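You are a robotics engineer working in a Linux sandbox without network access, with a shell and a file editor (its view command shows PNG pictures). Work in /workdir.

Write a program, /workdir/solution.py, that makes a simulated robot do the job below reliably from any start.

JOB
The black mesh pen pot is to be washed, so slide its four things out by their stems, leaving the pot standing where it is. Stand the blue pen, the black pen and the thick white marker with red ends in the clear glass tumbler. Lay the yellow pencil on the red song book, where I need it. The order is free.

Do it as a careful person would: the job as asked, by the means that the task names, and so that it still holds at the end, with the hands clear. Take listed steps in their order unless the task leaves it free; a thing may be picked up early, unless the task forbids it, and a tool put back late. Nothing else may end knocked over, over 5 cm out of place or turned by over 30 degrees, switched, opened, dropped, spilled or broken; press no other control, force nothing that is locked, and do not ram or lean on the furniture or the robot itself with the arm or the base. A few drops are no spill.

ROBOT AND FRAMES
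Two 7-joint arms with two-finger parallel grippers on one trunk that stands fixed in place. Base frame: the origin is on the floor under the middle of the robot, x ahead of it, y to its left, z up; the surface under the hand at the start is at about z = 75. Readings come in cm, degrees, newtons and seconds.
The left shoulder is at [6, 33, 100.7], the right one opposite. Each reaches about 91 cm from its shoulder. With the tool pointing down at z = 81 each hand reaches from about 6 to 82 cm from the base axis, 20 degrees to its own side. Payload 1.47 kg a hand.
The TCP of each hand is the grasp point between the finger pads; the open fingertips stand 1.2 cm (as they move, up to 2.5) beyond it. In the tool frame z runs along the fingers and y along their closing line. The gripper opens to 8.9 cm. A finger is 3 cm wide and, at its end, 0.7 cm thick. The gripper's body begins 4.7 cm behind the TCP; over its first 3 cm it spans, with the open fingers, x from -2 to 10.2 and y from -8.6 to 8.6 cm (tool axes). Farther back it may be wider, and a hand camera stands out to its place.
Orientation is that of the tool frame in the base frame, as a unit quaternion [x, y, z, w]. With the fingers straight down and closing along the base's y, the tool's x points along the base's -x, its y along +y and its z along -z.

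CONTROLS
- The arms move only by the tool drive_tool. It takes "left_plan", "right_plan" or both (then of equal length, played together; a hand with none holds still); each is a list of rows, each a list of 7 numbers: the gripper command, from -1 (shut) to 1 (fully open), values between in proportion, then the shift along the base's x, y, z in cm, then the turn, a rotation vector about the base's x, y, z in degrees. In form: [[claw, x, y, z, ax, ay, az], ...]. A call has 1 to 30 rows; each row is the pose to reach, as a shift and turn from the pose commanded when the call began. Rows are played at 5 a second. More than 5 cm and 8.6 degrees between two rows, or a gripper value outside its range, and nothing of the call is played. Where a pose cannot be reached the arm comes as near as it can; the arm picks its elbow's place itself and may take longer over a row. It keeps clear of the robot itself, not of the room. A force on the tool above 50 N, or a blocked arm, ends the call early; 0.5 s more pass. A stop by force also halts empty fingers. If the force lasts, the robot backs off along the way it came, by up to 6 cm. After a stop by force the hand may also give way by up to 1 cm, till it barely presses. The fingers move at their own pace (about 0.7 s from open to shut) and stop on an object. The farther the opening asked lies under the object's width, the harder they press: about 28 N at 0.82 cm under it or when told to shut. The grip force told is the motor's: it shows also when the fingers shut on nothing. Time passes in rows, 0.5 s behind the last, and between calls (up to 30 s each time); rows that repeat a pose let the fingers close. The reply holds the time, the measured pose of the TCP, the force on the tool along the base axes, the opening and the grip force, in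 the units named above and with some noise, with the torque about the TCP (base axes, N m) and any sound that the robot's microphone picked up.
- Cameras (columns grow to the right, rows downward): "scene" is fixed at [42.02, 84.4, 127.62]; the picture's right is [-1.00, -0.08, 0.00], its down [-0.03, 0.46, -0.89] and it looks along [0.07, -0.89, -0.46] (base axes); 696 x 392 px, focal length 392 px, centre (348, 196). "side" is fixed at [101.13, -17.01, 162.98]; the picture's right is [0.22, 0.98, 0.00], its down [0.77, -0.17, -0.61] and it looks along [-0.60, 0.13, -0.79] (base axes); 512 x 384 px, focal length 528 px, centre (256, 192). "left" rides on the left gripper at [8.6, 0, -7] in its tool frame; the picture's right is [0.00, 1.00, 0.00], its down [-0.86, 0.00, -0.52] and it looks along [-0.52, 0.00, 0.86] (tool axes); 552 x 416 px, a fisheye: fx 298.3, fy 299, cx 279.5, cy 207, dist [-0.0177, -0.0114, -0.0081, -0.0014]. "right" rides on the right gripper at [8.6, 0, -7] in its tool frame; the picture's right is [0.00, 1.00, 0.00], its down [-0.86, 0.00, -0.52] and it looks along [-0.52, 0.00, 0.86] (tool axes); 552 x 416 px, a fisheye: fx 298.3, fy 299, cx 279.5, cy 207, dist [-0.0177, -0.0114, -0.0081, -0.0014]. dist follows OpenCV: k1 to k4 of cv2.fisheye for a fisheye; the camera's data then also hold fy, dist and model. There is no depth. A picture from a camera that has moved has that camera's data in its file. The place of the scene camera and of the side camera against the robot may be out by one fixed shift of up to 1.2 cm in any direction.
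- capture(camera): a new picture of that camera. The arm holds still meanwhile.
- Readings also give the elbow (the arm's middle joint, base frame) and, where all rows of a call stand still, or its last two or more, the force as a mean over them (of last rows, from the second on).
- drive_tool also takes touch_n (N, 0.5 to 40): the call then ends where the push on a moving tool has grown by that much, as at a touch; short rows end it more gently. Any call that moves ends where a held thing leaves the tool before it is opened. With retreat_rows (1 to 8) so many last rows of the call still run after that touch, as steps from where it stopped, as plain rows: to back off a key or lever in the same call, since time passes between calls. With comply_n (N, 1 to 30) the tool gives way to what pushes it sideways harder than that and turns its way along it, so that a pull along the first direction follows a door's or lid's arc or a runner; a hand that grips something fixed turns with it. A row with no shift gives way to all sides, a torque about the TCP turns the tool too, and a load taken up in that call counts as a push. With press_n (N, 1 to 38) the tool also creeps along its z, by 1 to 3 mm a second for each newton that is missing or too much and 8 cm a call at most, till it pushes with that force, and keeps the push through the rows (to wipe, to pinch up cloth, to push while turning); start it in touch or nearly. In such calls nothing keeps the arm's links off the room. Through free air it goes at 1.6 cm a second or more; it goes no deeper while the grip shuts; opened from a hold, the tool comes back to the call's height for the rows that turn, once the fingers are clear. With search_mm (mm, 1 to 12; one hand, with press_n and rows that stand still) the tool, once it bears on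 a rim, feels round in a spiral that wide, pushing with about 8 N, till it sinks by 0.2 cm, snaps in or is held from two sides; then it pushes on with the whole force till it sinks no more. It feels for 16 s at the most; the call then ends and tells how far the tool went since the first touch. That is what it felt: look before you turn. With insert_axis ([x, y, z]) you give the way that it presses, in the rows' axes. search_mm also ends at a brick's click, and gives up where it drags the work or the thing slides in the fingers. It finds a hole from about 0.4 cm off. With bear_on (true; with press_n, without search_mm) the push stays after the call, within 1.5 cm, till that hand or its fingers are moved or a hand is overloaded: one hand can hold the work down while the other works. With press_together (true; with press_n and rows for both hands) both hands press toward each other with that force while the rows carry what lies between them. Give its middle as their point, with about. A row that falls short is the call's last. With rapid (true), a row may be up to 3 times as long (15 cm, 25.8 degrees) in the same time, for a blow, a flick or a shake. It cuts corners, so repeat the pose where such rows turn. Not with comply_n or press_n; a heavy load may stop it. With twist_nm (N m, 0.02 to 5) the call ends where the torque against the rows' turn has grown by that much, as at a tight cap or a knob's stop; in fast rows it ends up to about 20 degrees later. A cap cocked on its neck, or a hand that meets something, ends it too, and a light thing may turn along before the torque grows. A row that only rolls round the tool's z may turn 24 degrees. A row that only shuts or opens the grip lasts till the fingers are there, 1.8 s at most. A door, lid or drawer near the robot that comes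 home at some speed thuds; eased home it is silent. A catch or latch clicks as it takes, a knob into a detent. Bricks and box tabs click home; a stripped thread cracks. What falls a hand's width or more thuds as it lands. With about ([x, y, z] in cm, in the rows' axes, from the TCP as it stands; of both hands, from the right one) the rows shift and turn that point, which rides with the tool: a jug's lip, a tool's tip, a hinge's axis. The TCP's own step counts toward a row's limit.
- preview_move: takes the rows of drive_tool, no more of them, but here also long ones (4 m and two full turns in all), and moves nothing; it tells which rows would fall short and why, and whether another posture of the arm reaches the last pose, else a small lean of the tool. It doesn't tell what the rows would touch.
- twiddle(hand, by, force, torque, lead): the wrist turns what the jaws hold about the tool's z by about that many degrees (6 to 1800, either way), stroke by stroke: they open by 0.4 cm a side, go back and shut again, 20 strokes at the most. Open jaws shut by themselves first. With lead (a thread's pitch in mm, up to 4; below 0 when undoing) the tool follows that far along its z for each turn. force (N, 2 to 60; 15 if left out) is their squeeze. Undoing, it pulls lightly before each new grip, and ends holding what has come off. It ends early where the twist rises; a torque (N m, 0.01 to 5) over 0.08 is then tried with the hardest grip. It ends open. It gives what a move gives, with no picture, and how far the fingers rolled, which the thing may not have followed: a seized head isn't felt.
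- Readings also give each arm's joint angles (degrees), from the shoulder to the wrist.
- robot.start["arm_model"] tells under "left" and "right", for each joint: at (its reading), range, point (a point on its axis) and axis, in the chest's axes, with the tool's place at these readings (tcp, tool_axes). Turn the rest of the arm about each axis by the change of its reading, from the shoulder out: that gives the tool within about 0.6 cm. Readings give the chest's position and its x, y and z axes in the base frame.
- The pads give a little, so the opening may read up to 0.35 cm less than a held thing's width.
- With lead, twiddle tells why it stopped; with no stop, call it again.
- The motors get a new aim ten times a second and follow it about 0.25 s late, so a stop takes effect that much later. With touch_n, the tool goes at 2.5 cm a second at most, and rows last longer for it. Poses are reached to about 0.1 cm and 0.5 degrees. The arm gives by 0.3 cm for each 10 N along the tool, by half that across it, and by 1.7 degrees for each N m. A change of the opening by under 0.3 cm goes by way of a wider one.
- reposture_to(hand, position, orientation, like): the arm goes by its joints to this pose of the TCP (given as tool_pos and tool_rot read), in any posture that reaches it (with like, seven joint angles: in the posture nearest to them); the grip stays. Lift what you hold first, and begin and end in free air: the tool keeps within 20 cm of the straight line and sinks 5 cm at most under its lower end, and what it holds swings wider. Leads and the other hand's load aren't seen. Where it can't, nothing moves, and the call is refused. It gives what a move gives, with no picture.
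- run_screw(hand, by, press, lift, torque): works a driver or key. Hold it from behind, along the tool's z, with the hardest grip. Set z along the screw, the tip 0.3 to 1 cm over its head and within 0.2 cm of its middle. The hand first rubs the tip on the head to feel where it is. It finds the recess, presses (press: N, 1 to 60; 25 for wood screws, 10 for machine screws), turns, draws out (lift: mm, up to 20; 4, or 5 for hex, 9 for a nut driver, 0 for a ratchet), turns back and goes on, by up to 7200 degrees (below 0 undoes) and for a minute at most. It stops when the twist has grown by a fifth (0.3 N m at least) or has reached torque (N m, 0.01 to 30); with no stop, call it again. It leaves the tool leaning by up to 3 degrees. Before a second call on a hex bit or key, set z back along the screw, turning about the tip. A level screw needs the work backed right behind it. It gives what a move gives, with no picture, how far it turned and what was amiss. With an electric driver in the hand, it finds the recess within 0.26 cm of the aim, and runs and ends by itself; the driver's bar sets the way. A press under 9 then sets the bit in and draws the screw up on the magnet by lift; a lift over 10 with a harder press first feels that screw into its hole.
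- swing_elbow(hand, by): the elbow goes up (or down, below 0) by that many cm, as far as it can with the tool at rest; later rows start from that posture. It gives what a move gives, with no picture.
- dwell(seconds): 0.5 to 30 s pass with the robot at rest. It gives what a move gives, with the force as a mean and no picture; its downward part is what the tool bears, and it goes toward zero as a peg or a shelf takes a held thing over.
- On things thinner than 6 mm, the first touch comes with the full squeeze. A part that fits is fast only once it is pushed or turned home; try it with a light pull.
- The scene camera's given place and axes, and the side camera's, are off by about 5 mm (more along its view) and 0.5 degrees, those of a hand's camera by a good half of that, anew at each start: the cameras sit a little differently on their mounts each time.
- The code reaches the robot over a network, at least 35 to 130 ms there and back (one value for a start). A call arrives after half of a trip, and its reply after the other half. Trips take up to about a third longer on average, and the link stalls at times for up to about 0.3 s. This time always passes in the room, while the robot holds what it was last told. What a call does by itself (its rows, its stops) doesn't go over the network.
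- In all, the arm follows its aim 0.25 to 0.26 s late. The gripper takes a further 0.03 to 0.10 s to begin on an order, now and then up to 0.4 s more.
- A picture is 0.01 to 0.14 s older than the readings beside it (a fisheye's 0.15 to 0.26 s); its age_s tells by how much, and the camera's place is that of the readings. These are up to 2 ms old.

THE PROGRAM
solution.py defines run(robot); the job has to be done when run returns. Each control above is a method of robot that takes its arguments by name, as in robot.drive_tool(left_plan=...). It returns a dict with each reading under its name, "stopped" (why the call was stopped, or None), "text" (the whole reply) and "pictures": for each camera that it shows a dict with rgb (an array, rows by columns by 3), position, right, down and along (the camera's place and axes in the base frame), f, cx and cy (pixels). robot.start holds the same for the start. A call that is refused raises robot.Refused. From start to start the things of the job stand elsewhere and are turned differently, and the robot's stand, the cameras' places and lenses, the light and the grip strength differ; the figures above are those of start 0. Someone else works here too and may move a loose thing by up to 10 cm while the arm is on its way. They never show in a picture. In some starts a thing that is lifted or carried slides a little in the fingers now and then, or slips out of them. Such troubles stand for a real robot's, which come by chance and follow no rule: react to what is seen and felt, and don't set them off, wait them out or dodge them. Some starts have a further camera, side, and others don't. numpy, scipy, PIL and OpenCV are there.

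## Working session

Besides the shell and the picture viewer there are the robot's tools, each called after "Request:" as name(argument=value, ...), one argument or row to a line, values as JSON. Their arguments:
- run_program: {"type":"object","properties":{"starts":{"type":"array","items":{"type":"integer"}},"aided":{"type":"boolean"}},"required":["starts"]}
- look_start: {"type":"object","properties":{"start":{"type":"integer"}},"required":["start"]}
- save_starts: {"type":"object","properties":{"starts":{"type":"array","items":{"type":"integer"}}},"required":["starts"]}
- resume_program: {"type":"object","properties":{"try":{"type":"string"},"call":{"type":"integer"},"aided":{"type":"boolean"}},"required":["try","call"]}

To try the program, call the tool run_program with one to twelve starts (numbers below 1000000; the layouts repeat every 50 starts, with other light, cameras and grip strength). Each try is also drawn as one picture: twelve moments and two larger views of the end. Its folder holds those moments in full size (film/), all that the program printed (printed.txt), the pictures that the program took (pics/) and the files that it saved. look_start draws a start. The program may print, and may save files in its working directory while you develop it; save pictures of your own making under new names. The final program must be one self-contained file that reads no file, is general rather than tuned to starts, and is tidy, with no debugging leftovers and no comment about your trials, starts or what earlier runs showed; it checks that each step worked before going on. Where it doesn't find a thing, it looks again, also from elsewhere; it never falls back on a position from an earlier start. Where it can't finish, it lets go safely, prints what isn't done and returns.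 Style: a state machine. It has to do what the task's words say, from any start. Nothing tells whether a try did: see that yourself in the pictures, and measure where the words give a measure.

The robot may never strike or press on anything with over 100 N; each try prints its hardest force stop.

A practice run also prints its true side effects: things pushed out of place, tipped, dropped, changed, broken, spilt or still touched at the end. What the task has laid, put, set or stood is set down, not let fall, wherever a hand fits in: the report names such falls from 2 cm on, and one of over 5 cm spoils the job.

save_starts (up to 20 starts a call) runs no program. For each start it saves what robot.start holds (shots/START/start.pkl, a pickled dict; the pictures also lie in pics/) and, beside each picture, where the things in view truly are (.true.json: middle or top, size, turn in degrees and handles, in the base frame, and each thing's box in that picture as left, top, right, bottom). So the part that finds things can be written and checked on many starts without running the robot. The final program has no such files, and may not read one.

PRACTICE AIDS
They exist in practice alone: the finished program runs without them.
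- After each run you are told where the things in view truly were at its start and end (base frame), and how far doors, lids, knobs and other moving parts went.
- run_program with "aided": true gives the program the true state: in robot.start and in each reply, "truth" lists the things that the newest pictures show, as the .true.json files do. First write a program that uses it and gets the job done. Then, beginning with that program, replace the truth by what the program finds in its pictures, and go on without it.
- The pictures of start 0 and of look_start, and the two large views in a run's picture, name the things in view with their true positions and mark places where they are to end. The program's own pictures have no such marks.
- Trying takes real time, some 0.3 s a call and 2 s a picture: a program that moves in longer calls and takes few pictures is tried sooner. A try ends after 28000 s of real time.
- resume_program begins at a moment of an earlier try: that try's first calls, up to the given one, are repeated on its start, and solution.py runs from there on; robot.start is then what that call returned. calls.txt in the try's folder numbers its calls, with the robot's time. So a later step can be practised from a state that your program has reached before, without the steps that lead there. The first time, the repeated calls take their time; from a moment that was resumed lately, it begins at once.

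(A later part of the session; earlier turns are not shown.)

View /workdir/v/scene.png

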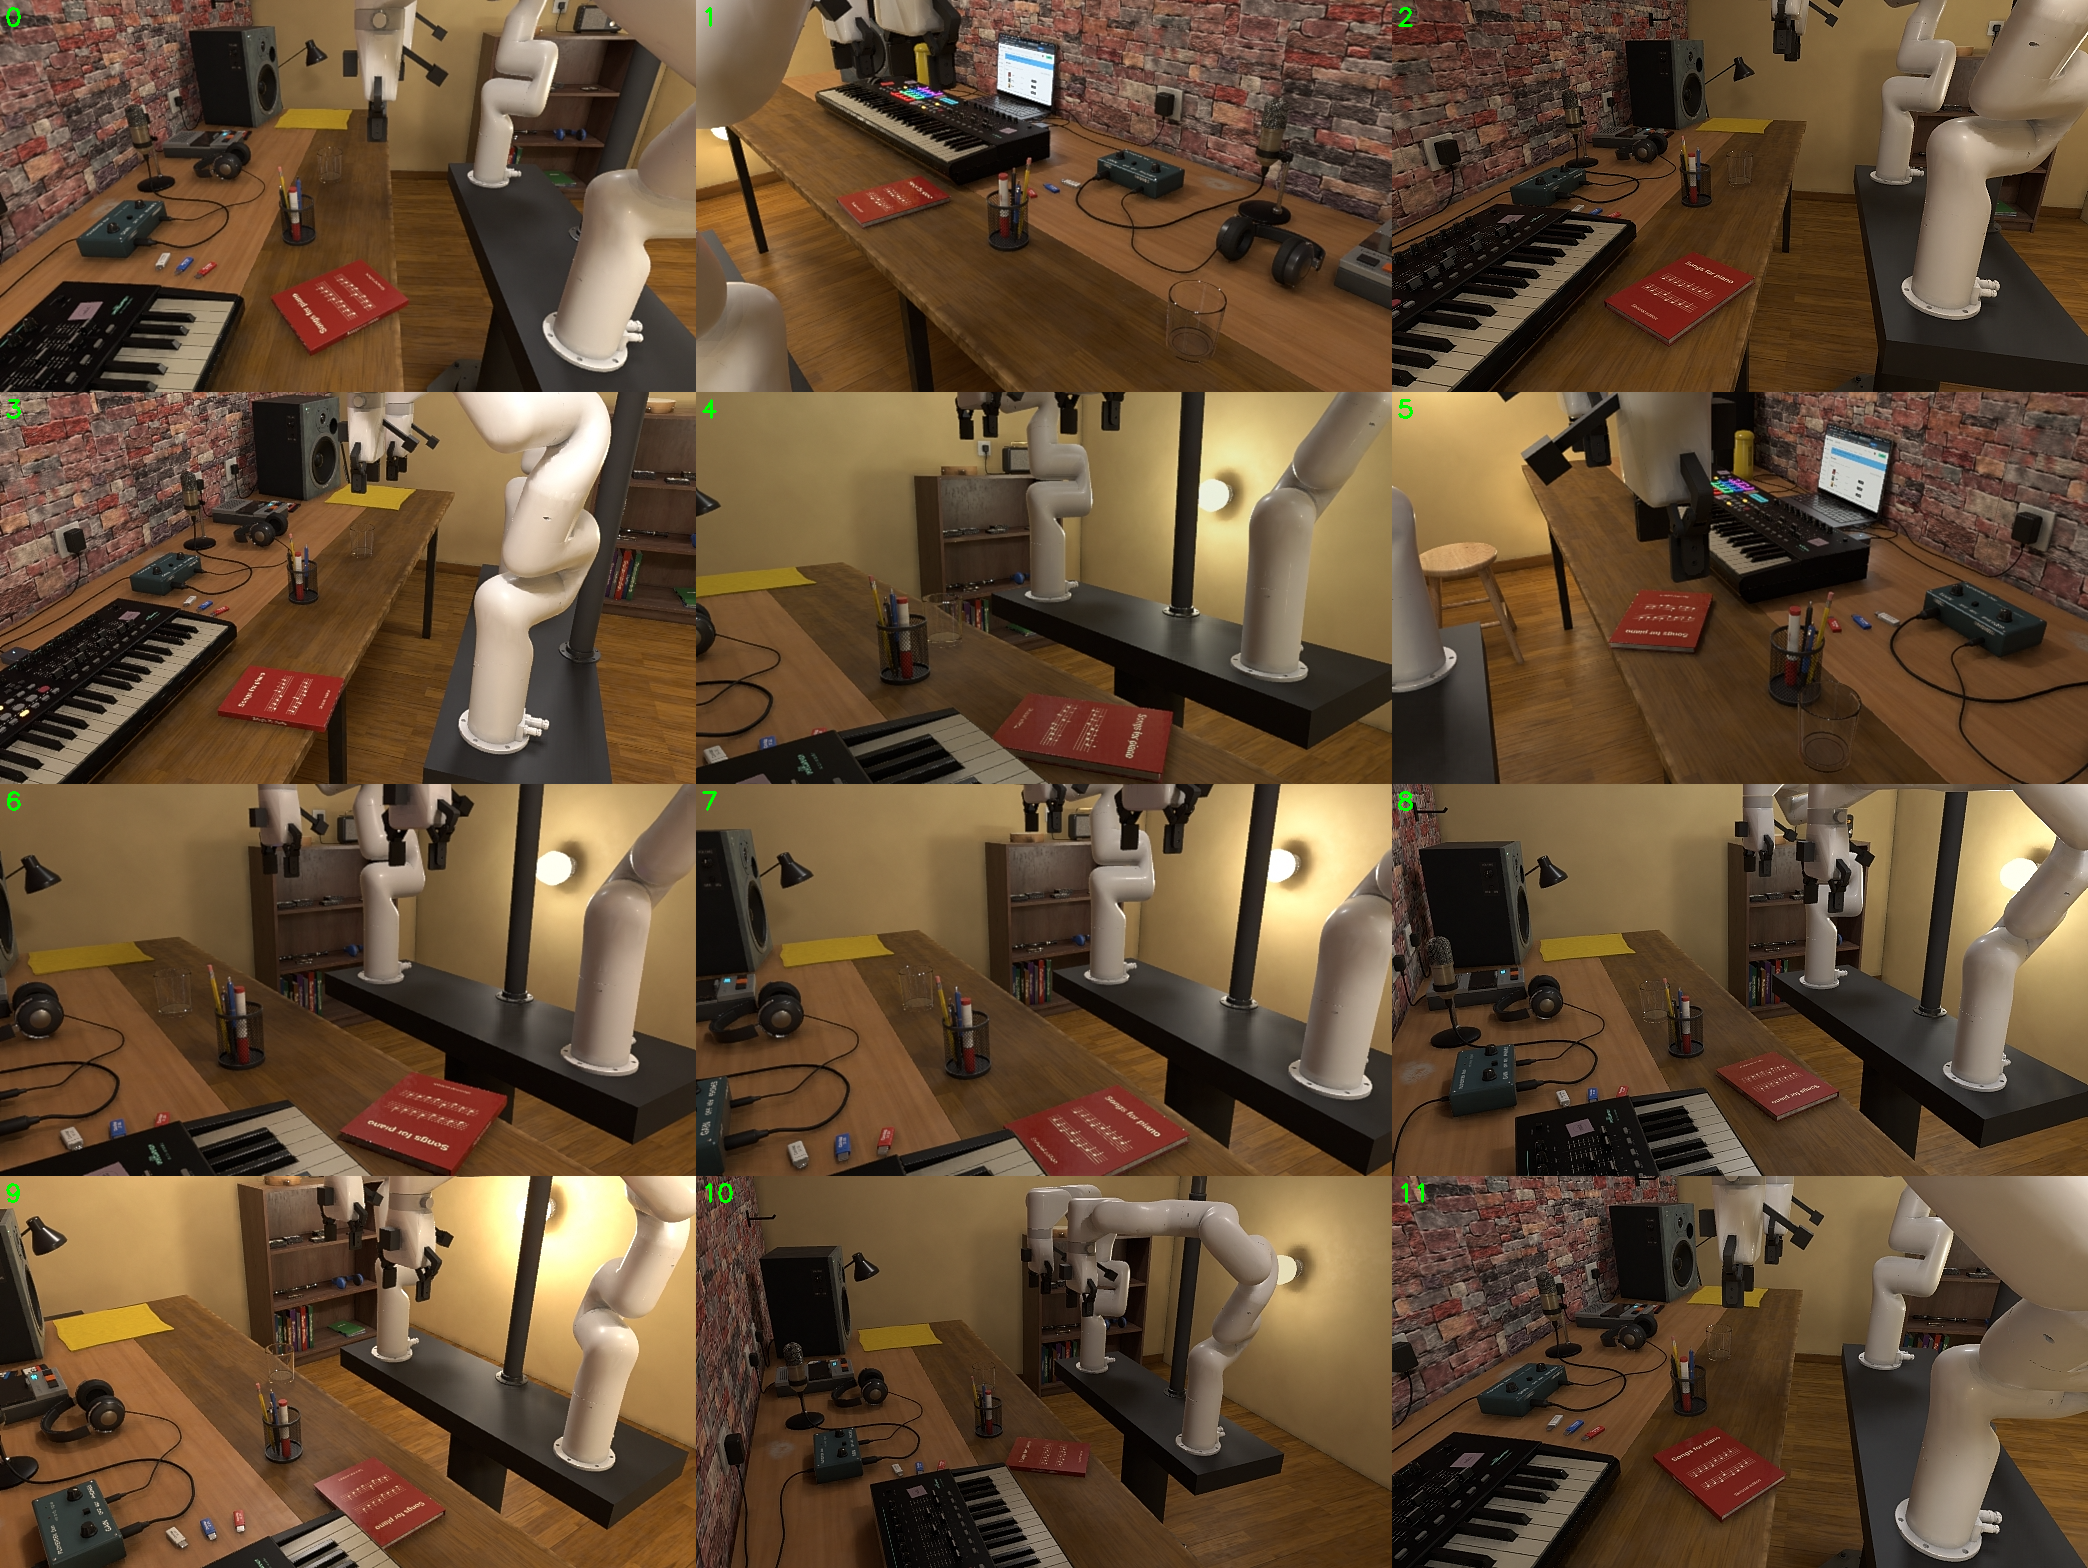

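View /workdir/v/right.png

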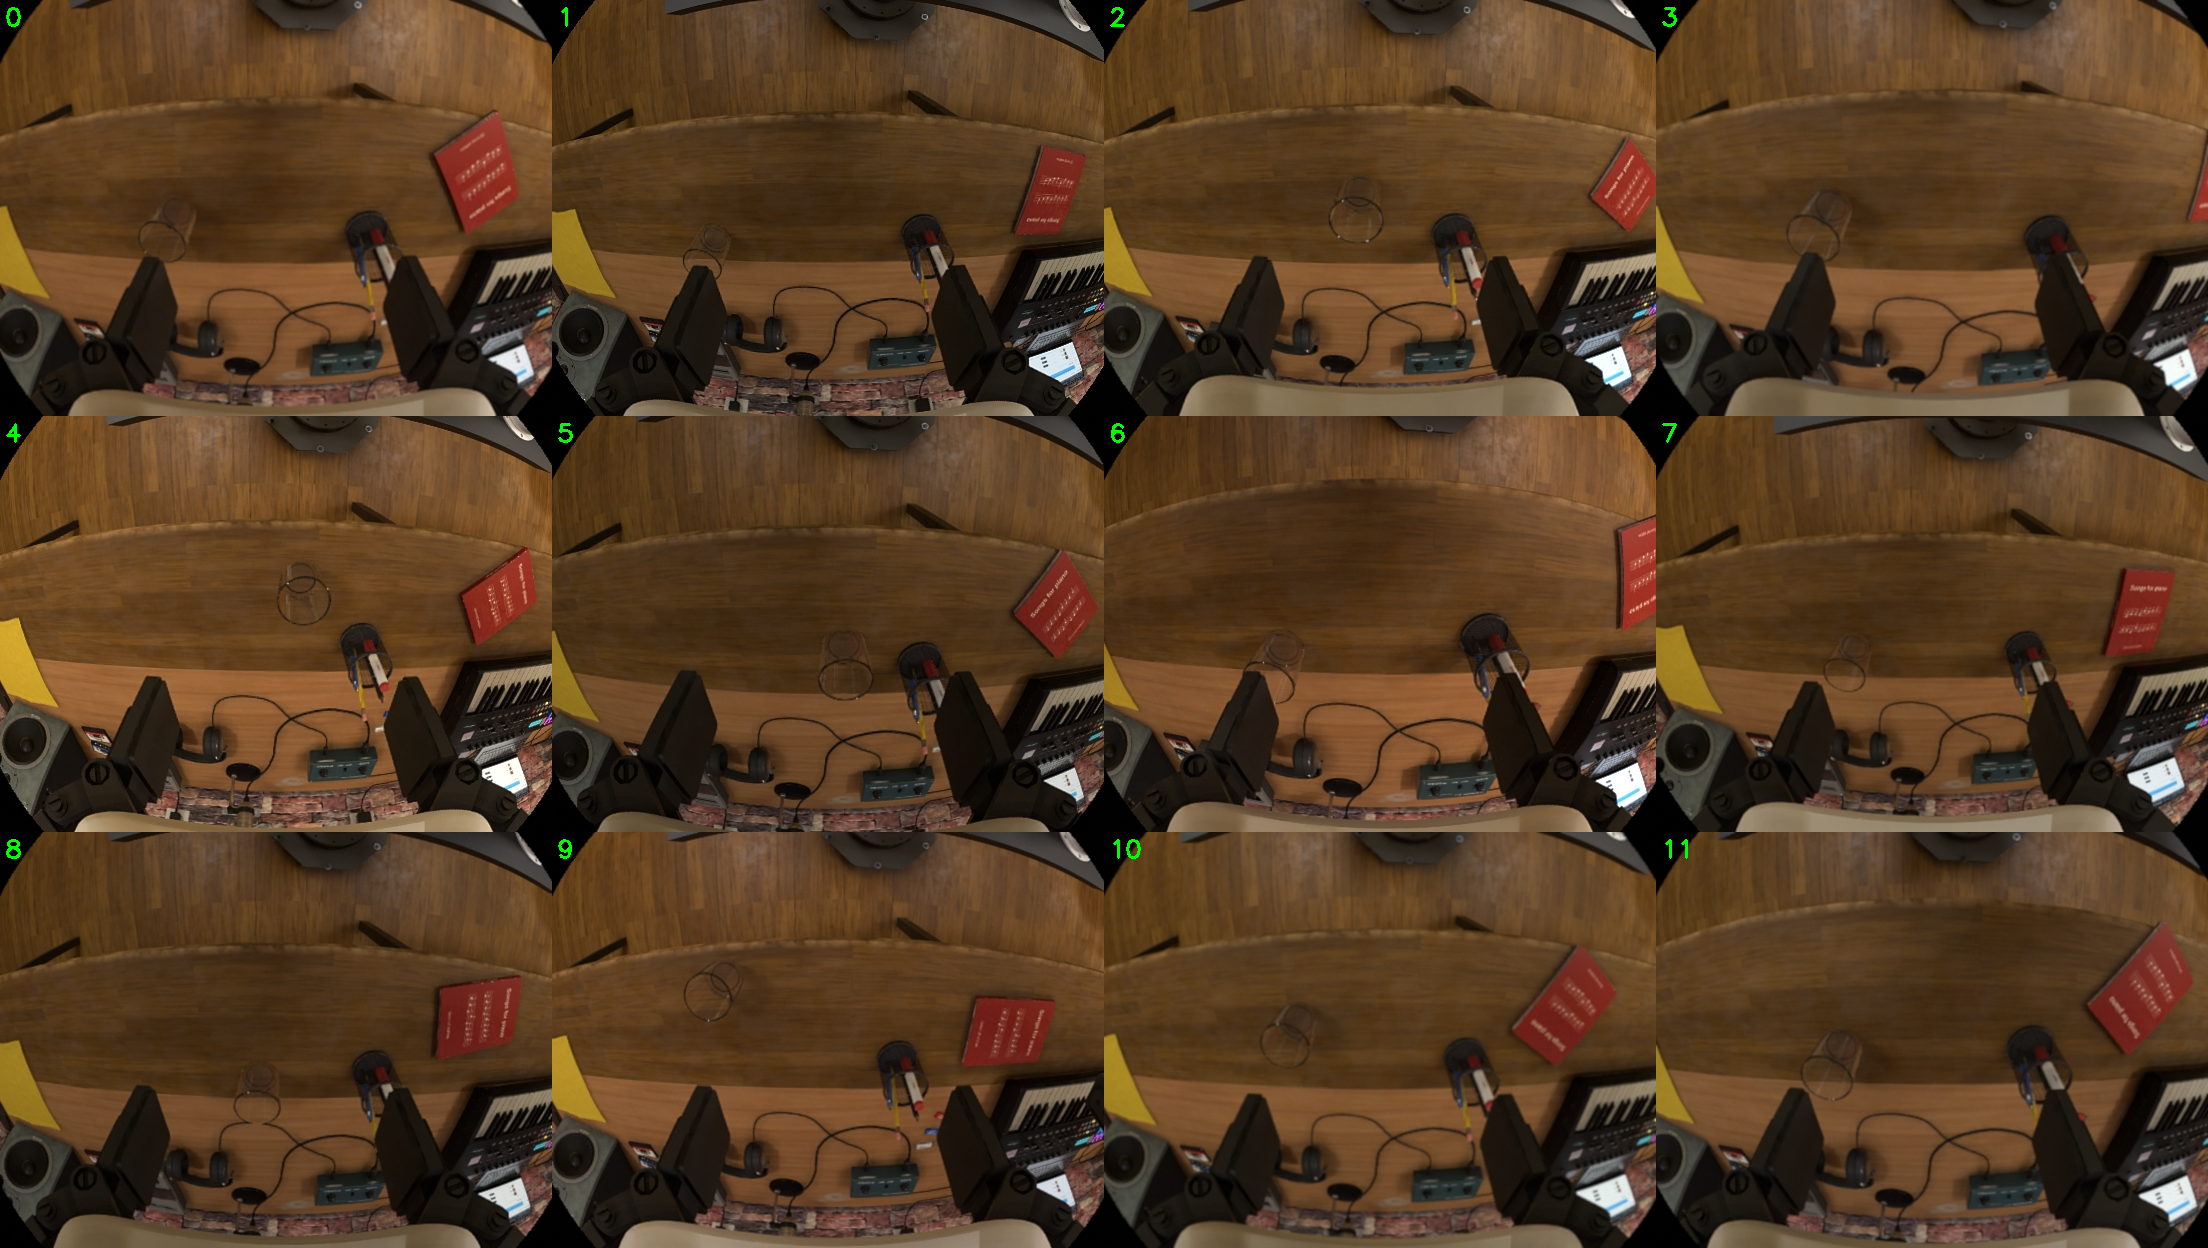

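```bash
cd /workdir; cat > solution.py <<'E'
import numpy as np, pickle, time
from scipy.spatial.transform import Rotation as Rot

DOWN = np.diag([-1.,1.,-1.])
def run(robot):
    st = robot.start
    last = dict(st)
    cmd = {h:(np.array(st[h+'_tool_pos']), Rot.from_quat(st[h+'_tool_rot']).as_matrix()) for h in ('left','right')}
    log=[]
    def move(h,p,R,g=1.0,**kw):
        p0,R0=cmd[h]
        d=np.array(p)-p0; rv=np.degrees(Rot.from_matrix(R@R0.T).as_rotvec())
        n=int(max(1,np.ceil(np.linalg.norm(d)/3.5),np.ceil(np.linalg.norm(rv)/8)))
        rows=[[g,*(d*(i+1)/n),*(rv*(i+1)/n)] for i in range(n)]
        rows=[[float(x) for x in r] for r in rows]
        r=robot.drive_tool(**{h+'_plan':rows},**kw)
        cmd[h]=(np.array(p,float),R)
        print(h,'->',np.round(p,1),r[h+'_tool_pos'],r[h+'_tool_rot'],r['stopped'],list(r.get('pictures',{})),r[h+'_joint angles'])
        return r
    def cap(c):
        r=robot.capture(camera=c)
        log.append(r)
        return r
    T={t['name']:t for t in st['truth']}
    pot=np.array(T['pen pot']['centre']); tum=np.array(T['tumbler']['centre'])
    def R_of(yaw,tilt): return Rot.from_euler('z',yaw,degrees=True).as_matrix()@Rot.from_euler('y',-tilt,degrees=True).as_matrix()@DOWN
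    def view(h,target,az,el,dist,g=1.0):
        # camera looks at target from azimuth az, el degrees down
        R=R_of(az,(90-el)-31.1)
        al=R@np.array([-0.517,0,0.856])
        c=np.array(target)-al*dist
        p=c-R@np.array([8.6,0,-7])
        r=move(h,p,R,g)
        return cap(h),r
    r,m=view('right',[pot[0],pot[1],84],30,60,26)
    print(m['text']); print(r['text']); print(r.keys())
    view('right',[pot[0],pot[1],84],70,45,24)
    view('right',[pot[0],pot[1],84],0,45,24)
    view('right',[pot[0],pot[1],84],0,88,26)
    view('right',[tum[0],tum[1],82],0,88,26)
    view('right',[tum[0],tum[1],82],0,60,26)
    view('right',[tum[0],tum[1],82],0,60,26,g=-1)
    move('right',[40,-30,110],DOWN,g=-1)
    cap('right')
    view('left',[pot[0],pot[1],84],-30,60,26)
    view('left',[pot[0],pot[1],84],-70,45,24)
    view('left',[pot[0],pot[1],86],-40,25,22)
    cap('scene');cap('side')
    rows=[[1,0,0,5,0,0,0],[1,0,0,10,0,0,0],[1,100,0,10,0,0,0]]
    print(robot.preview_move(left_plan=rows))
    pickle.dump(log,open('log.pkl','wb'))
E
```

```text
(no output)
```

Request:
run_program(
  starts=[0],
  aided=true,
)

```text
start 0: the program ran to its end; ended at 24 s after 25 calls; force stops 0; side effects: none; picture: runs/002_start0/film.png
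truly, at the start (base frame, cm): pencil middle [62.8, 3.4, 83.9], turned 151.0 degrees; song book middle [48.2, 27.4, 75.7], turned -52.0 degrees; pen middle [59.9, 2.2, 82.5], turned 92.0 degrees; tumbler middle [56.1, -29.0, 79.6], turned 59.0 degrees; marker pen middle [60.2, 6.6, 82.1], turned 17.0 degrees; pen middle [62.5, 6.3, 82.5], turned -154.0 degrees; pen pot middle [60.0, 5.0, 79.9], turned -90.0 degrees; top c key middle [71.5, 36.6, 81.0], turned to -0.0 degrees (shut 0.0, open 3.0); highest b key middle [70.7, 38.7, 81.0], turned to -0.0 degrees (shut 0.0, open 3.0); highest a key middle [70.6, 41.2, 81.0], turned to -0.0 degrees (shut 0.0, open 3.0)
truly, at the end (base frame, cm): pencil middle [62.8, 3.4, 83.9], turned 151.0 degrees; song book middle [48.2, 27.4, 75.7], turned -52.0 degrees; pen middle [59.9, 2.2, 82.5], turned 92.0 degrees; tumbler middle [56.1, -29.0, 79.6], turned 59.0 degrees; marker pen middle [60.2, 6.6, 82.1], turned 17.0 degrees; pen middle [62.5, 6.3, 82.5], turned -154.0 degrees; pen pot middle [60.0, 5.0, 79.9], turned -90.0 degrees; usb stick middle [77.5, 19.5, 75.4], turned -20.0 degrees; top c key middle [71.5, 36.6, 81.0], turned to -0.0 degrees (shut 0.0, open 3.0); usb stick middle [82.8, 18.2, 75.4], turned -6.0 degrees; highest b key middle [70.7, 38.7, 81.0], turned to -0.0 degrees (shut 0.0, open 3.0); highest a key middle [70.6, 41.2, 81.0], turned to -0.0 degrees (shut 0.0, open 3.0); highest a sharp key middle [74.1, 39.8, 82.3], turned to -0.0 degrees (shut 0.0, open 3.0); highest g key middle [70.6, 43.7, 81.0], turned to -0.0 degrees (shut 0.0, open 3.0); highest g sharp key middle [74.1, 42.4, 82.3], turned to -0.0 degrees (shut 0.0, open 3.0); usb stick middle [88.2, 17.0, 75.4], turned 8.0 degrees
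truly, parts that move: top c key turns from 0 (shut) to 3 (open) degrees: -0 at the start, -0 to -0 on the way, -0 at the end; highest b key turns from 0 (shut) to 3 (open) degrees: -0 at the start, -0 to -0 on the way, -0 at the end; highest a key turns from 0 (shut) to 3 (open) degrees: -0 at the start, -0 to -0 on the way, -0 at the end; highest a sharp key turns from 0 (shut) to 3 (open) degrees: -0 at the start, -0 to -0 on the way, -0 at the end; highest g key turns from 0 (shut) to 3 (open) degrees: -0 at the start, -0 to -0 on the way, -0 at the end; highest g sharp key turns from 0 (shut) to 3 (open) degrees: -0 at the start, -0 to -0 on the way, -0 at the end
: [62.8, 3.4, 83.9], 'size': [17.2, 0.8, 0.8], 'yaw': 151.0, 'tilt': 96, 'foot_top_z': [75.3, 92.5]}, {'name': 'song book', 'centre': [48.2, 27.4, 75.7], 'size': [15.5, 21.0, 1.4], 'yaw': -52.0, 'tilt': 0, 'foot_top_z': [75.0, 76.4]}, {'name': 'pen', 'centre': [59.9, 2.2, 82.5], 'size': [14.2, 1.2, 1.0], 'yaw': 92.0, 'tilt': 97, 'foot_top_z': [75.3, 89.6]}, {'name': 'tumbler', 'centre': [56.1, -29.0, 79.6], 'size': [8.0, 7.8, 9.2], 'yaw': 59.0, 'tilt': 0, 'foot_top_z': [75.0, 84.2]}, {'name': 'marker pen', 'centre': [60.2, 6.6, 82.1], 'size': [13.5, 2.0, 1.8], 'yaw': 17.0, 'tilt': 90, 'foot_top_z': [75.4, 88.9]}, {'name': 'pen', 'centre': [62.5, 6.3, 82.5], 'size': [14.2, 1.2, 1.0], 'yaw': -154.0, 'tilt': 91, 'foot_top_z': [75.3, 89.6]}, {'name': 'pen pot', 'centre': [60.0, 5.0, 79.9], 'size': [8.0, 8.0, 9.8], 'yaw': -90.0, 'tilt': 0, 'foot_top_z': [75.0, 84.8]}, {'name': 'usb stick', 'centre': [77.5, 19.5, 75.4], 'size': [1.8, 0.8, 5.3], 'yaw': -20.0, 'tilt': 90, 'foot_top_z': [75.0, 75.8]}, {'name': 'top c key', 'centre': [71.5, 36.6, 81.0], 'handles': [[67.2, 36.6, 81.8]], 'moves': 'turns', 'axis': [0.0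, -1.0, 0.0], 'pivot': [86.0, 36.6, 81.0], 'now': -0.0, 'shut_open': [0.0, 3.0]}, {'name': 'usb stick', 'centre': [82.8, 18.2, 75.4], 'size': [1.8, 0.8, 5.3], 'yaw': -6.0, 'tilt': 90, 'foot_top_z': [75.0, 75.8]}, {'name': 'highest b key', 'centre': [70.7, 38.7, 81.0], 'handles': [[67.2, 38.9, 81.8]], 'moves': 'turns', 'axis': [0.0, -1.0, 0.0], 'pivot': [86.0, 38.9, 81.0], 'now': -0.0, 'shut_open': [0.0, 3.0]}, {'name': 'highest a key', 'centre': [70.6, 41.2, 81.0], 'handles': [[67.2, 41.3, 81.8]], 'moves': 'turns', 'axis': [0.0, -1.0, 0.0], 'pivot': [86.0, 41.3, 81.0], 'now': -0.0, 'shut_open': [0.0, 3.0]}, {'name': 'highest a sharp key', 'centre': [74.1, 39.8, 82.3], 'handles': [[72.2, 39.8, 82.9]], 'moves': 'turns', 'axis': [0.0, -1.0, 0.0], 'pivot': [86.0, 39.8, 81.0], 'now': -0.0, 'shut_open': [0.0, 3.0]}, {'name': 'highest g key', 'centre': [70.6, 43.7, 81.0], 'handles': [[67.2, 43.6, 81.8]], 'moves': 'turns', 'axis': [0.0, -1.0, 0.0], 'pivot': [86.0, 43.6, 81.0], 'now': -0.0, 'shut_open': [0.0, 3.0]}, {'name': 'highest g sharp key', 'centre': [74.1, 42.4, 82.3], 'handles': [[72.2, 42.4, 82.9]], 'moves': 'turns', 'axis': [0.0, -1.0, 0.0], 'pivot': [86.0, 42.4, 81.0], 'now': -0.0, 'shut_open': [0.0, 3.0]}, {'name': 'usb stick', 'centre': [88.2, 17.0, 75.4], 'size': [1.8, 0.8, 5.3], 'yaw': 8.0, 'tilt': 90, 'foot_top_z': [75.0, 75.8]}], 'pictures': {}}
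```

```bash
cd /workdir; ls runs/002_start0 runs/002_start0/*/; cut -c1-330 runs/002_start0/printed.txt | head -70; cat runs/002_start0/calls.txt | cut -c1-150 | head -8; cat runs/002_start0/pics/002*.json | cut -c1-600
cat > m2.py <<'E'
import sys,cv2,numpy as np
out=sys.argv[1]; ncol=int(sys.argv[2]); sc=float(sys.argv[3])
ims=[]
for f in sys.argv[4:]:
    im=cv2.imread(f); 
    if sc!=1: im=cv2.resize(im,None,fx=sc,fy=sc,interpolation=cv2.INTER_AREA if sc<1 else cv2.INTER_CUBIC)
    cv2.putText(im,f.split('/')[-1][:-4],(3,15),0,0.5,(0,255,0),1)
    ims.append(im)
H=max(i.shape[0] for i in ims);W=max(i.shape[1] for i in ims)
ims=[np.pad(i,((0,H-i.shape[0]),(0,W-i.shape[1]),(0,0))) for i in ims]
while len(ims)%ncol: ims.append(np.zeros_like(ims[0]))
cv2.imwrite(out,np.vstack([np.hstack(ims[r:r+ncol]) for r in range(0,len(ims),ncol)]))
E
python3 m2.py v/a.png 3 1 $(ls runs/002_start0/pics/*.png | tail -13 | head -12)
```

```text
runs/002_start0:
calls.txt
film
film.png
log.pkl
pics
printed.txt
solution.py

runs/002_start0/film/:
00_0s.png
01_0s.png
02_8s.png
03_8s.png
04_14s.png
05_14s.png
06_19s.png
07_19s.png
08_24s.png
09_24s.png
10_24s.png
11_24s.png

runs/002_start0/pics/:
000_left.json
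000_left.png
000_right.json
000_right.png
000_scene.json
000_scene.png
000_side.json
000_side.png
002_right.json
002_right.png
004_right.json
004_right.png
007_right.json
007_right.png
009_right.json
009_right.png
011_right.json
011_right.png
014_right.json
014_right.png
016_right.json
016_right.png
018_right.json
018_right.png
021_left.json
021_left.png
023_left.json
023_left.png
025_left.json
025_left.png
026_scene.json
026_scene.png
027_side.json
027_side.png
right -> [56.1  2.7 99.3] [56.06, 2.8, 99.3] [-0.259, 0.966, -0.003, -0.01] None [] [37.6, 30.5, -3.0, 71.0, 1.7, 79.8, -175.3]
time: 2.2
left_tool_pos: [41.83, 19.81, 107.63]
left_tool_rot: [0.0, 1.0, 0.0, 0.0]
left_wrist_force: [0.2, -0.2, -0.5]
left_ft_torque: [0.06, -0.01, -0.01]
left_gripper_width: 8.87
left_gripper_force: 0.0
left_joint angles: [87.6, -34.4, -49.8, 116.6, -25.6, 87.5, -135.5]
left_elbow: [9.44, 47.16, 126.54]
right_tool_pos: [56.06, 2.8, 99.3]
right_tool_rot: [-0.259, 0.966, -0.003, -0.01]
right_wrist_force: [0.5, -0.7, 0.9]
right_ft_torque: [-0.05, -0.03, 0.01]
right_gripper_width: 8.91
right_gripper_force: 0.2
right_joint angles: [37.6, 30.5, -3.0, 71.0, 1.7, 79.8, -175.3]
right_elbow: [21.28, -21.25, 123.23]
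right joints allow a turn about the tool's z of: [360.0, 0.0]
chest position: [0.01, -0.01, 100.69]
chest axes: [[1.0, 0.0, 0.0001], [0.0, 1.0, 0.0], [-0.0001, 0.0, 1.0]]
taken
dict_keys(['stopped', 'text', 'taken', 'truth', 'pictures'])
right -> [57.6 -1.5 96.2] [57.31, -0.89, 96.54] [-0.534, 0.839, 0.062, 0.087] None [] [-20.2, 89.4, 117.0, 89.8, -89.8, 104.8, -175.1]
right -> [53.   5.  96.2] [52.82, 5.55, 96.59] [0.044, 0.994, 0.001, 0.105] None [] [-7.8, 82.1, 111.9, 88.3, -94.9, 110.5, -95.9]
right -> [63.2  5.  99.7] [57.75, 5.55, 98.43] [0.045, 0.996, -0.008, -0.081] None [] [20.7, 72.2, 106.3, 25.8, -89.2, 119.5, -123.8]
right -> [ 59.3 -29.   97.7] [54.16, -28.65, 96.35] [0.044, 0.996, -0.007, -0.08] None [] [-45.5, 93.8, 125.0, 96.2, -81.3, 131.1, -119.9]
right -> [ 51.6 -29.   97.3] [46.28, -28.85, 96.06] [0.045, 0.985, 0.003, 0.165] None [] [-70.7, 102.1, 126.6, 140.4, -88.3, 115.3, -112.4]
right -> [ 51.6 -29.   97.3] [46.3, -28.83, 96.05] [0.045, 0.985, 0.003, 0.164] None [] [-70.6, 102.1, 126.6, 140.4, -88.2, 115.3, -112.5]
right -> [ 40 -30 110] [34.8, -29.81, 109.02] [0.044, 0.984, 0.004, 0.174] None [] [-74.3, 87.8, 151.9, 136.8, -58.5, 120.6, -105.2]
left -> [56.1  7.3 99.3] [56.03, 7.17, 99.32] [0.257, 0.966, 0.003, -0.01] None [] [156.0, -37.5, -108.2, 86.9, -35.3, 82.7, -160.4]
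left -> [57.6 11.5 96.2] [57.18, 10.73, 97.01] [0.504, 0.858, -0.056, 0.076] None [] [147.6, -93.7, -58.2, 98.7, -88.7, 111.1, -175.2]
left -> [53.2 10.7 94.3] [52.73, 9.82, 94.96] [0.256, 0.93, -0.102, 0.242] None [] [127.2, -97.0, -67.2, 130.3, -99.2, 87.6, -136.2]
{'stopped': None, 'text': 'left hand would fall short: row 3 (row 3: joint 7 at its end (1 is at the shoulder); short by 72.6 cm and 0.0 degrees; no clear posture reaches the last pose from here)', 'left hand would fall short': 'row 3 (row 3: joint 7 at its end (1 is at the shoulder); short by 72.6 cm and 0.0 degrees; no clear p
1 2.2 s drive_tool
2 2.2 s capture
3 4.8 s drive_tool
4 4.8 s capture
5 8.2 s drive_tool
6 8.2 s capture
7 9.7 s drive_tool
8 9.7 s capture
{"position": [48.61, -1.41, 106.38], "right": [-0.4995, 0.8663, -0.0002], "down": [0.7506, 0.4328, 0.4992], "along": [0.4326, 0.2492, -0.8664], "f": 298.3, "cx": 279.5, "cy": 207.0, "fy": 299.0, "dist": [-0.0177, -0.0114, -0.0081, -0.0014], "model": "fisheye", "age_s": 0.225}
```

View /workdir/v/a.png

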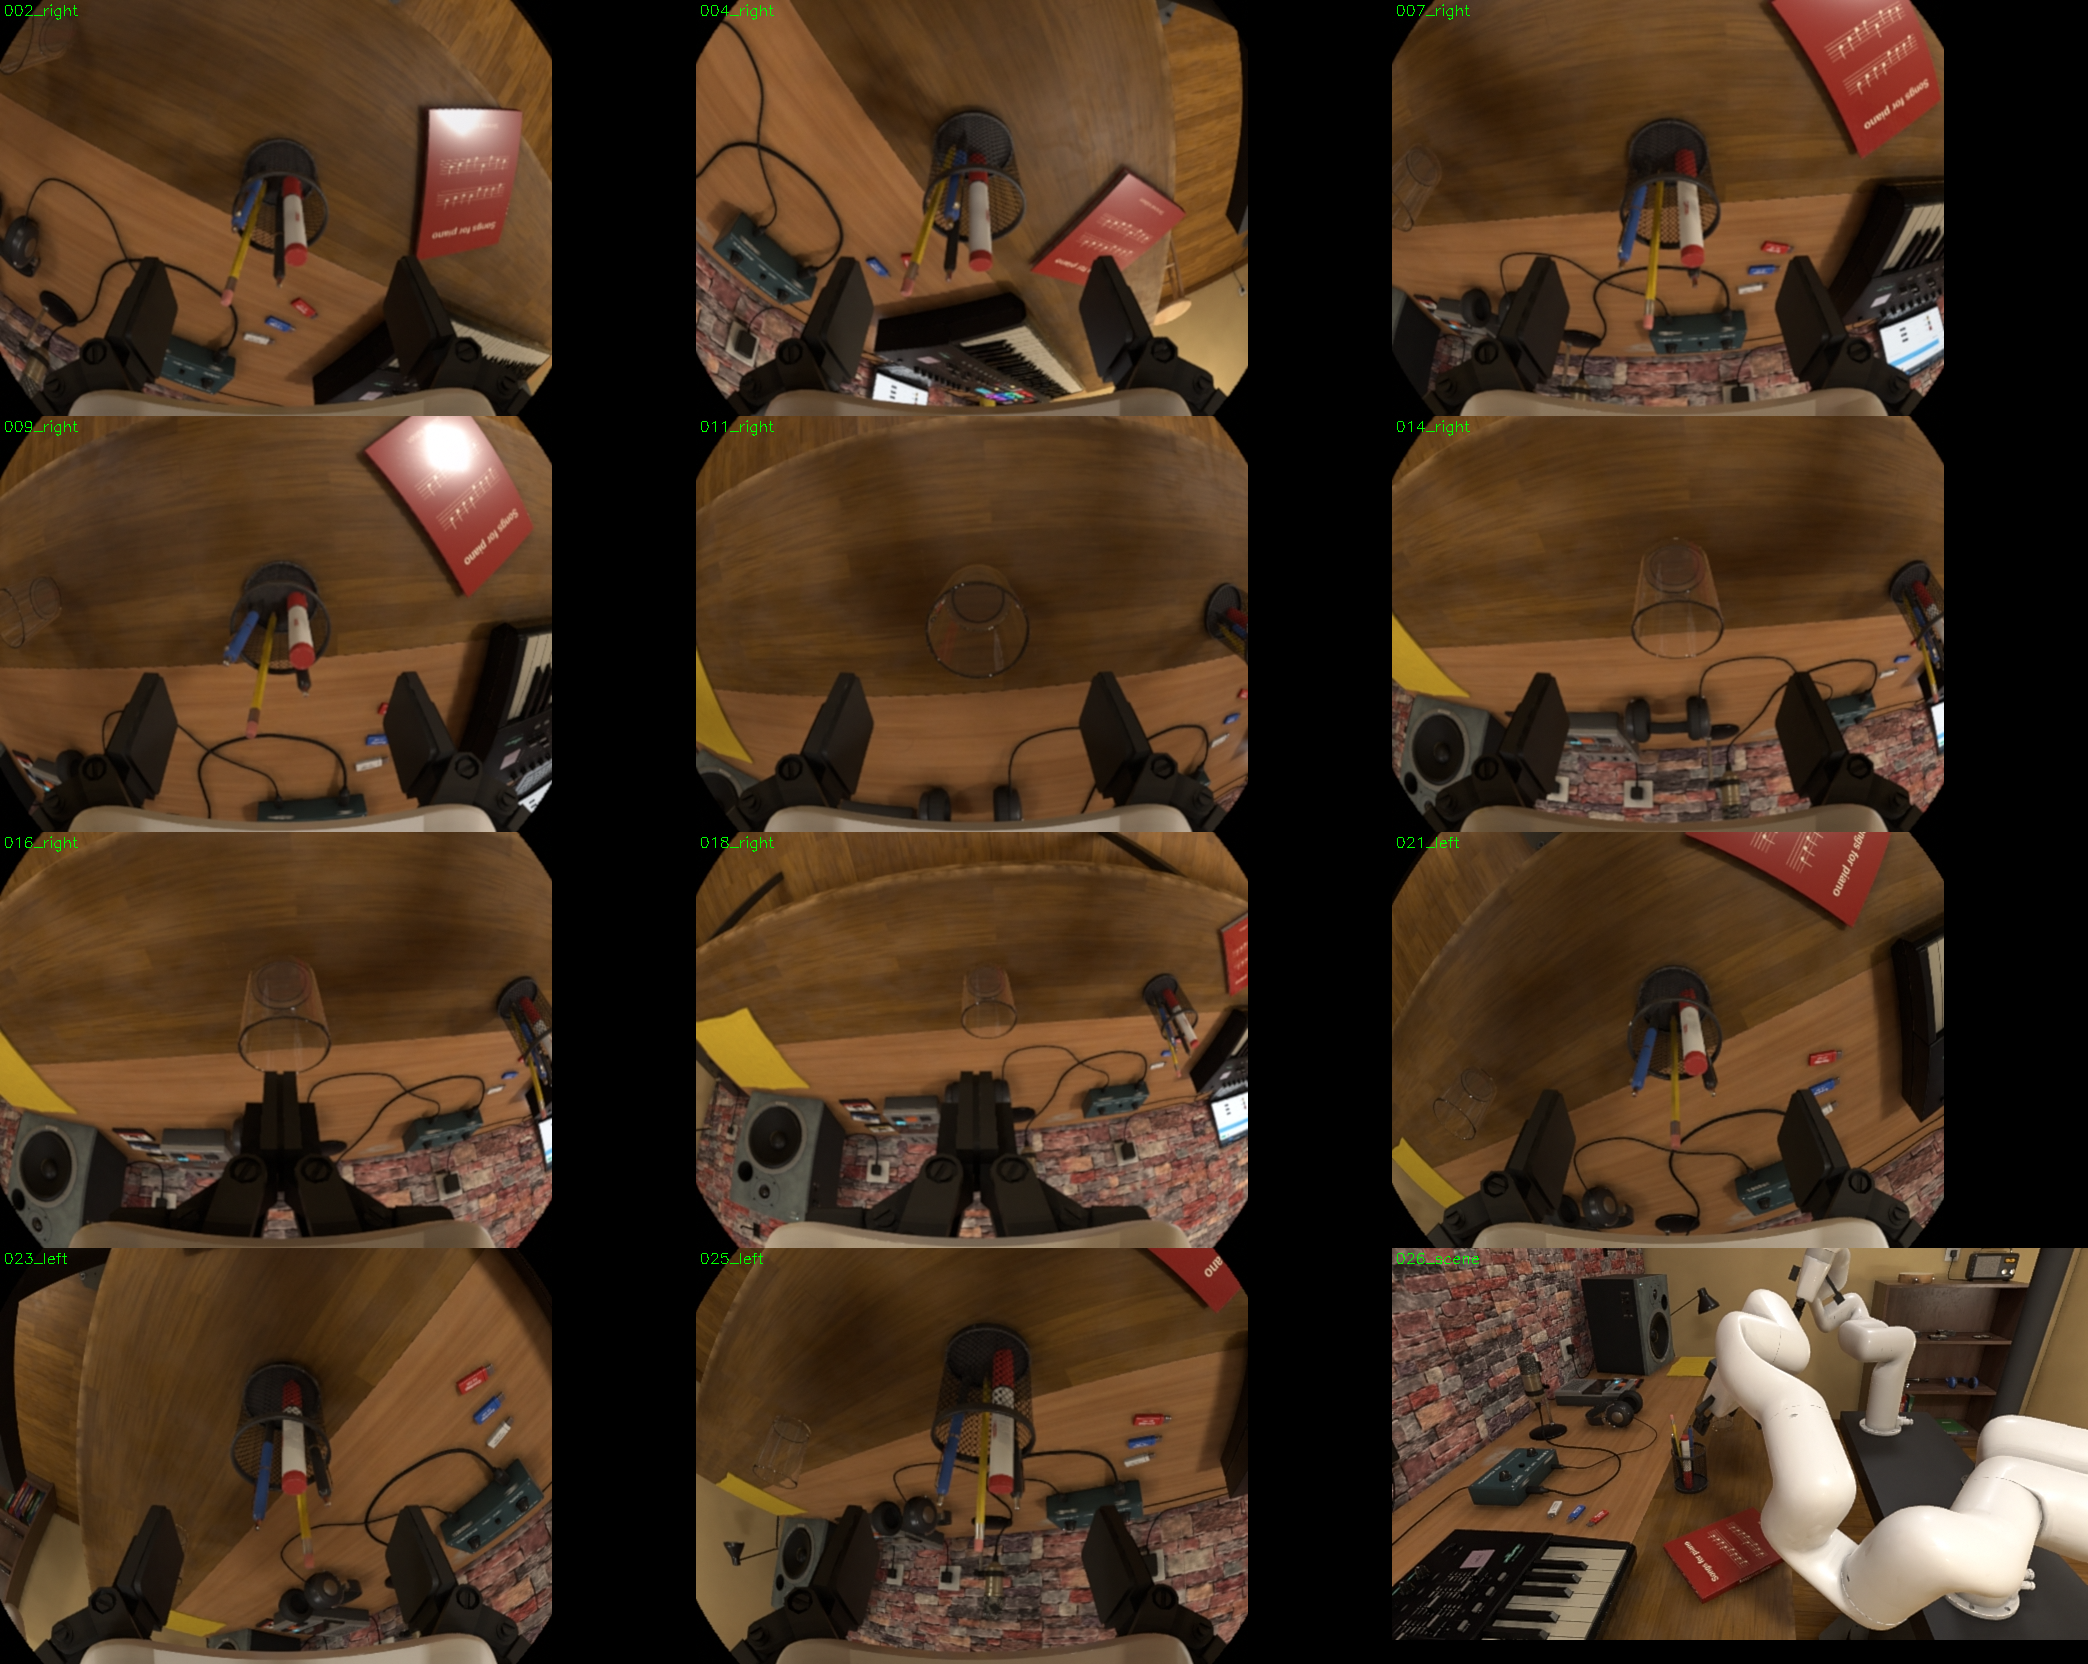

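```bash
cd /workdir; cat > exp1.py <<'E'
import numpy as np, pickle, time
from scipy.spatial.transform import Rotation as Rot
DOWN = np.diag([-1.,1.,-1.])
def Rz(a): return Rot.from_euler('z',a,degrees=True).as_matrix()
def Rv(v): return Rot.from_rotvec(v,degrees=True).as_matrix()
def ori(yaw,sw=(0,0)): return Rv([sw[0],sw[1],0])@Rz(yaw)@DOWN
def run(robot):
    st = robot.start
    S={'r':st}
    cur={h:[0.,np.zeros(2)] for h in ('left','right')}
    log=[]
    def pose(h): return np.array(S['r'][h+'_tool_pos']), Rot.from_quat(S['r'][h+'_tool_rot']).as_matrix()
    G={'left':1.,'right':1.}
    def gw(w): return float(np.clip(w/8.9*2-1,-1,1))
    def move(h,p,yaw=None,sw=None,g=None,step=3.5,extra=0,tag='',**kw):
        p0,R0=pose(h); y0,s0=cur[h]
        yaw=y0 if yaw is None else yaw; sw=s0 if sw is None else np.array(sw,float)
        if g is not None: G[h]=g
        d=np.array(p)-p0
        n=int(max(1,np.ceil(np.linalg.norm(d)/step),np.ceil(np.hypot(yaw-y0,np.linalg.norm(sw-s0))/7.5)))
        if n+extra>30:
            move(h,p0+d/2,(y0+yaw)/2,(s0+sw)/2,step=step,**kw); return move(h,p,yaw,sw,step=step,tag=tag,**kw)
        rows=[]
        for i in range(n+extra):
            t=min(1,(i+1)/n)
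            R=ori(y0+(yaw-y0)*t,s0+(sw-s0)*t)
            rows.append([float(x) for x in [G[h],*(d*t),*Rot.from_matrix(R@R0.T).as_rotvec(degrees=True)]])
        r=robot.drive_tool(**{h+'_plan':rows},**kw)
        S['r']=r; cur[h]=[yaw,sw]
        print(tag,r['time'],h,np.round(p,1),'err',np.round(np.array(r[h+'_tool_pos'])-p,2),'w',r[h+'_gripper_width'],r[h+'_gripper_force'],'F',r[h+'_wrist_force'],r['stopped'],r[h+'_joint angles'],[l for l in r['text'].split('\n') if not l.startswith(('left','right','chest','time'))])
        log.append(('move',h,tag,{k:v for k,v in r.items() if k!='pictures'}))
        return r
    T={}
    def cap(c,tag=''):
        r=robot.capture(camera=c)
        log.append(('cap',c,tag,r,S['r']))
        upd(r)
        print('   cap',c,tag,[(t['name'],t['centre'],t.get('yaw'),t.get('tilt')) for t in r['truth'] if t['name'] in ('pen','pencil','marker pen','tumbler','song book','pen pot')])
        return r
    def upd(r):
        for t in r['truth']: T[t['name']]=t
    upd(st)
    def view(h,target,yaw,dist=25,tag=''):
        R=ori(yaw); al=R@np.array([-0.517,0,0.856])
        p=np.array(target)-al*dist-R@np.array([8.6,0,-7])
        move(h,p,yaw,(0,0),g=1.,tag='view'); cap(h,tag)
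    def xy(n): return np.array(T[n]['centre'][:2]) if n in T else np.array(T['marker pen']['centre'][:2])-[.2,1.65]
    for yaw in (0,-90,-180,-270): view('right',[*xy('pen pot'),84],yaw,tag='pot')
    plan=[('marker',[0.2-0.5,1.65],-180,(0,0),3.6,120,13.5),('black',[2.6,1.35],-240,(0,0),2.8,0,14.2),('blue',[-0.1,-3.5],-90,(7,0),2.8,240,14.2)]
    for name,off,yaw,sw,w,az,L in plan:
        p=xy('pen pot')+off
        move('right',[*p,98],yaw,sw,g=gw(w),tag='pre'); cap('right','pre '+name)
        p=xy('pen pot')+off
        move('right',[*p,98],tag='pre2')
        move('right',[*p,88.1],touch_n=4,tag='down')
        move('right',pose('right')[0],g=-1,tag='close'); cap('right','closed '+name)
        move('right',[*p,101],step=1.5,tag='lift'); cap('right','lifted '+name); cap('left','lifted '+name)
        t=xy('tumbler'); u=np.array([np.cos(np.radians(az)),np.sin(np.radians(az))])
        move('right',[*(t+u*1.8),101],-180,(0,0),step=2.5,tag='carry'); cap('right','hover '+name); cap('side' if 'side' in st['pictures'] else 'scene')
        if S['r']['right_gripper_width']<0.3: print('LOST',name); continue
        t=xy('tumbler')
        move('right',[*(t+u*1.8),101],tag='adj')
        move('right',[*(t+u*1.8),93],touch_n=3,tag='in')
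        lean=8
        move('right',[*(t+u*3.0),92],sw=np.array([-u[1],u[0]])*lean,touch_n=3,tag='lean')
        move('right',[*(t+u*3.0),87.5],touch_n=2,step=0.3,tag='set')
        p=pose('right')[0]
        move('right',p,g=gw(w),tag='open')
        move('right',p+[0,0,12],tag='up'); cap('right','released '+name)
    for yaw in (-20,-110,-200,-290): view('right',[*xy('tumbler'),84],yaw,tag='tumbler')
    move('right',[40,-30,108],-180,(0,0))
    for yaw in (0,90,180): view('left',[*xy('pen pot'),84],yaw,tag='pot')
    # pencil: tool pointing toward +x/-y, tilted 55
    p=xy('pen pot')+[3.35,-1.9]
    a=np.radians(-10); u=np.array([np.cos(a),np.sin(a)]); sw=np.array([u[1],-u[0]])*55
    z=ori(-10,sw)[:,2]
    g=np.array([*p,89.5])-z*1.0
    move('left',g-z*7+[0,0,4],-10,sw,g=gw(3),tag='pre'); cap('left','pre pencil')
    move('left',g-z*5,tag='pre')
    move('left',g,touch_n=4,tag='down')
    move('left',g,g=-1,tag='close');cap('left','closed pencil')
    move('left',g+[0.9,-.5,13],step=1.5,tag='lift');cap('left','lifted pencil');cap('scene')
    b=xy('song book')
    move('left',[b[0]+6,b[1],97],0,(0,41),step=2.5,tag='carry');cap('left','hover pencil');cap('scene')
    b=xy('song book')
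    move('left',[b[0]+6,b[1],81],tag='down');cap('left','low pencil')
    move('left',[b[0]+6,b[1],77],touch_n=2,step=0.3,tag='set');cap('scene')
    p=pose('left')[0]
    move('left',p,g=gw(2.5),tag='open')
    move('left',p+[0,0,15],tag='up');cap('left','released pencil');cap('scene')
    pickle.dump((st,log),open('log.pkl','wb'))
E
cp exp1.py solution.py
```

```text
(no output)
```

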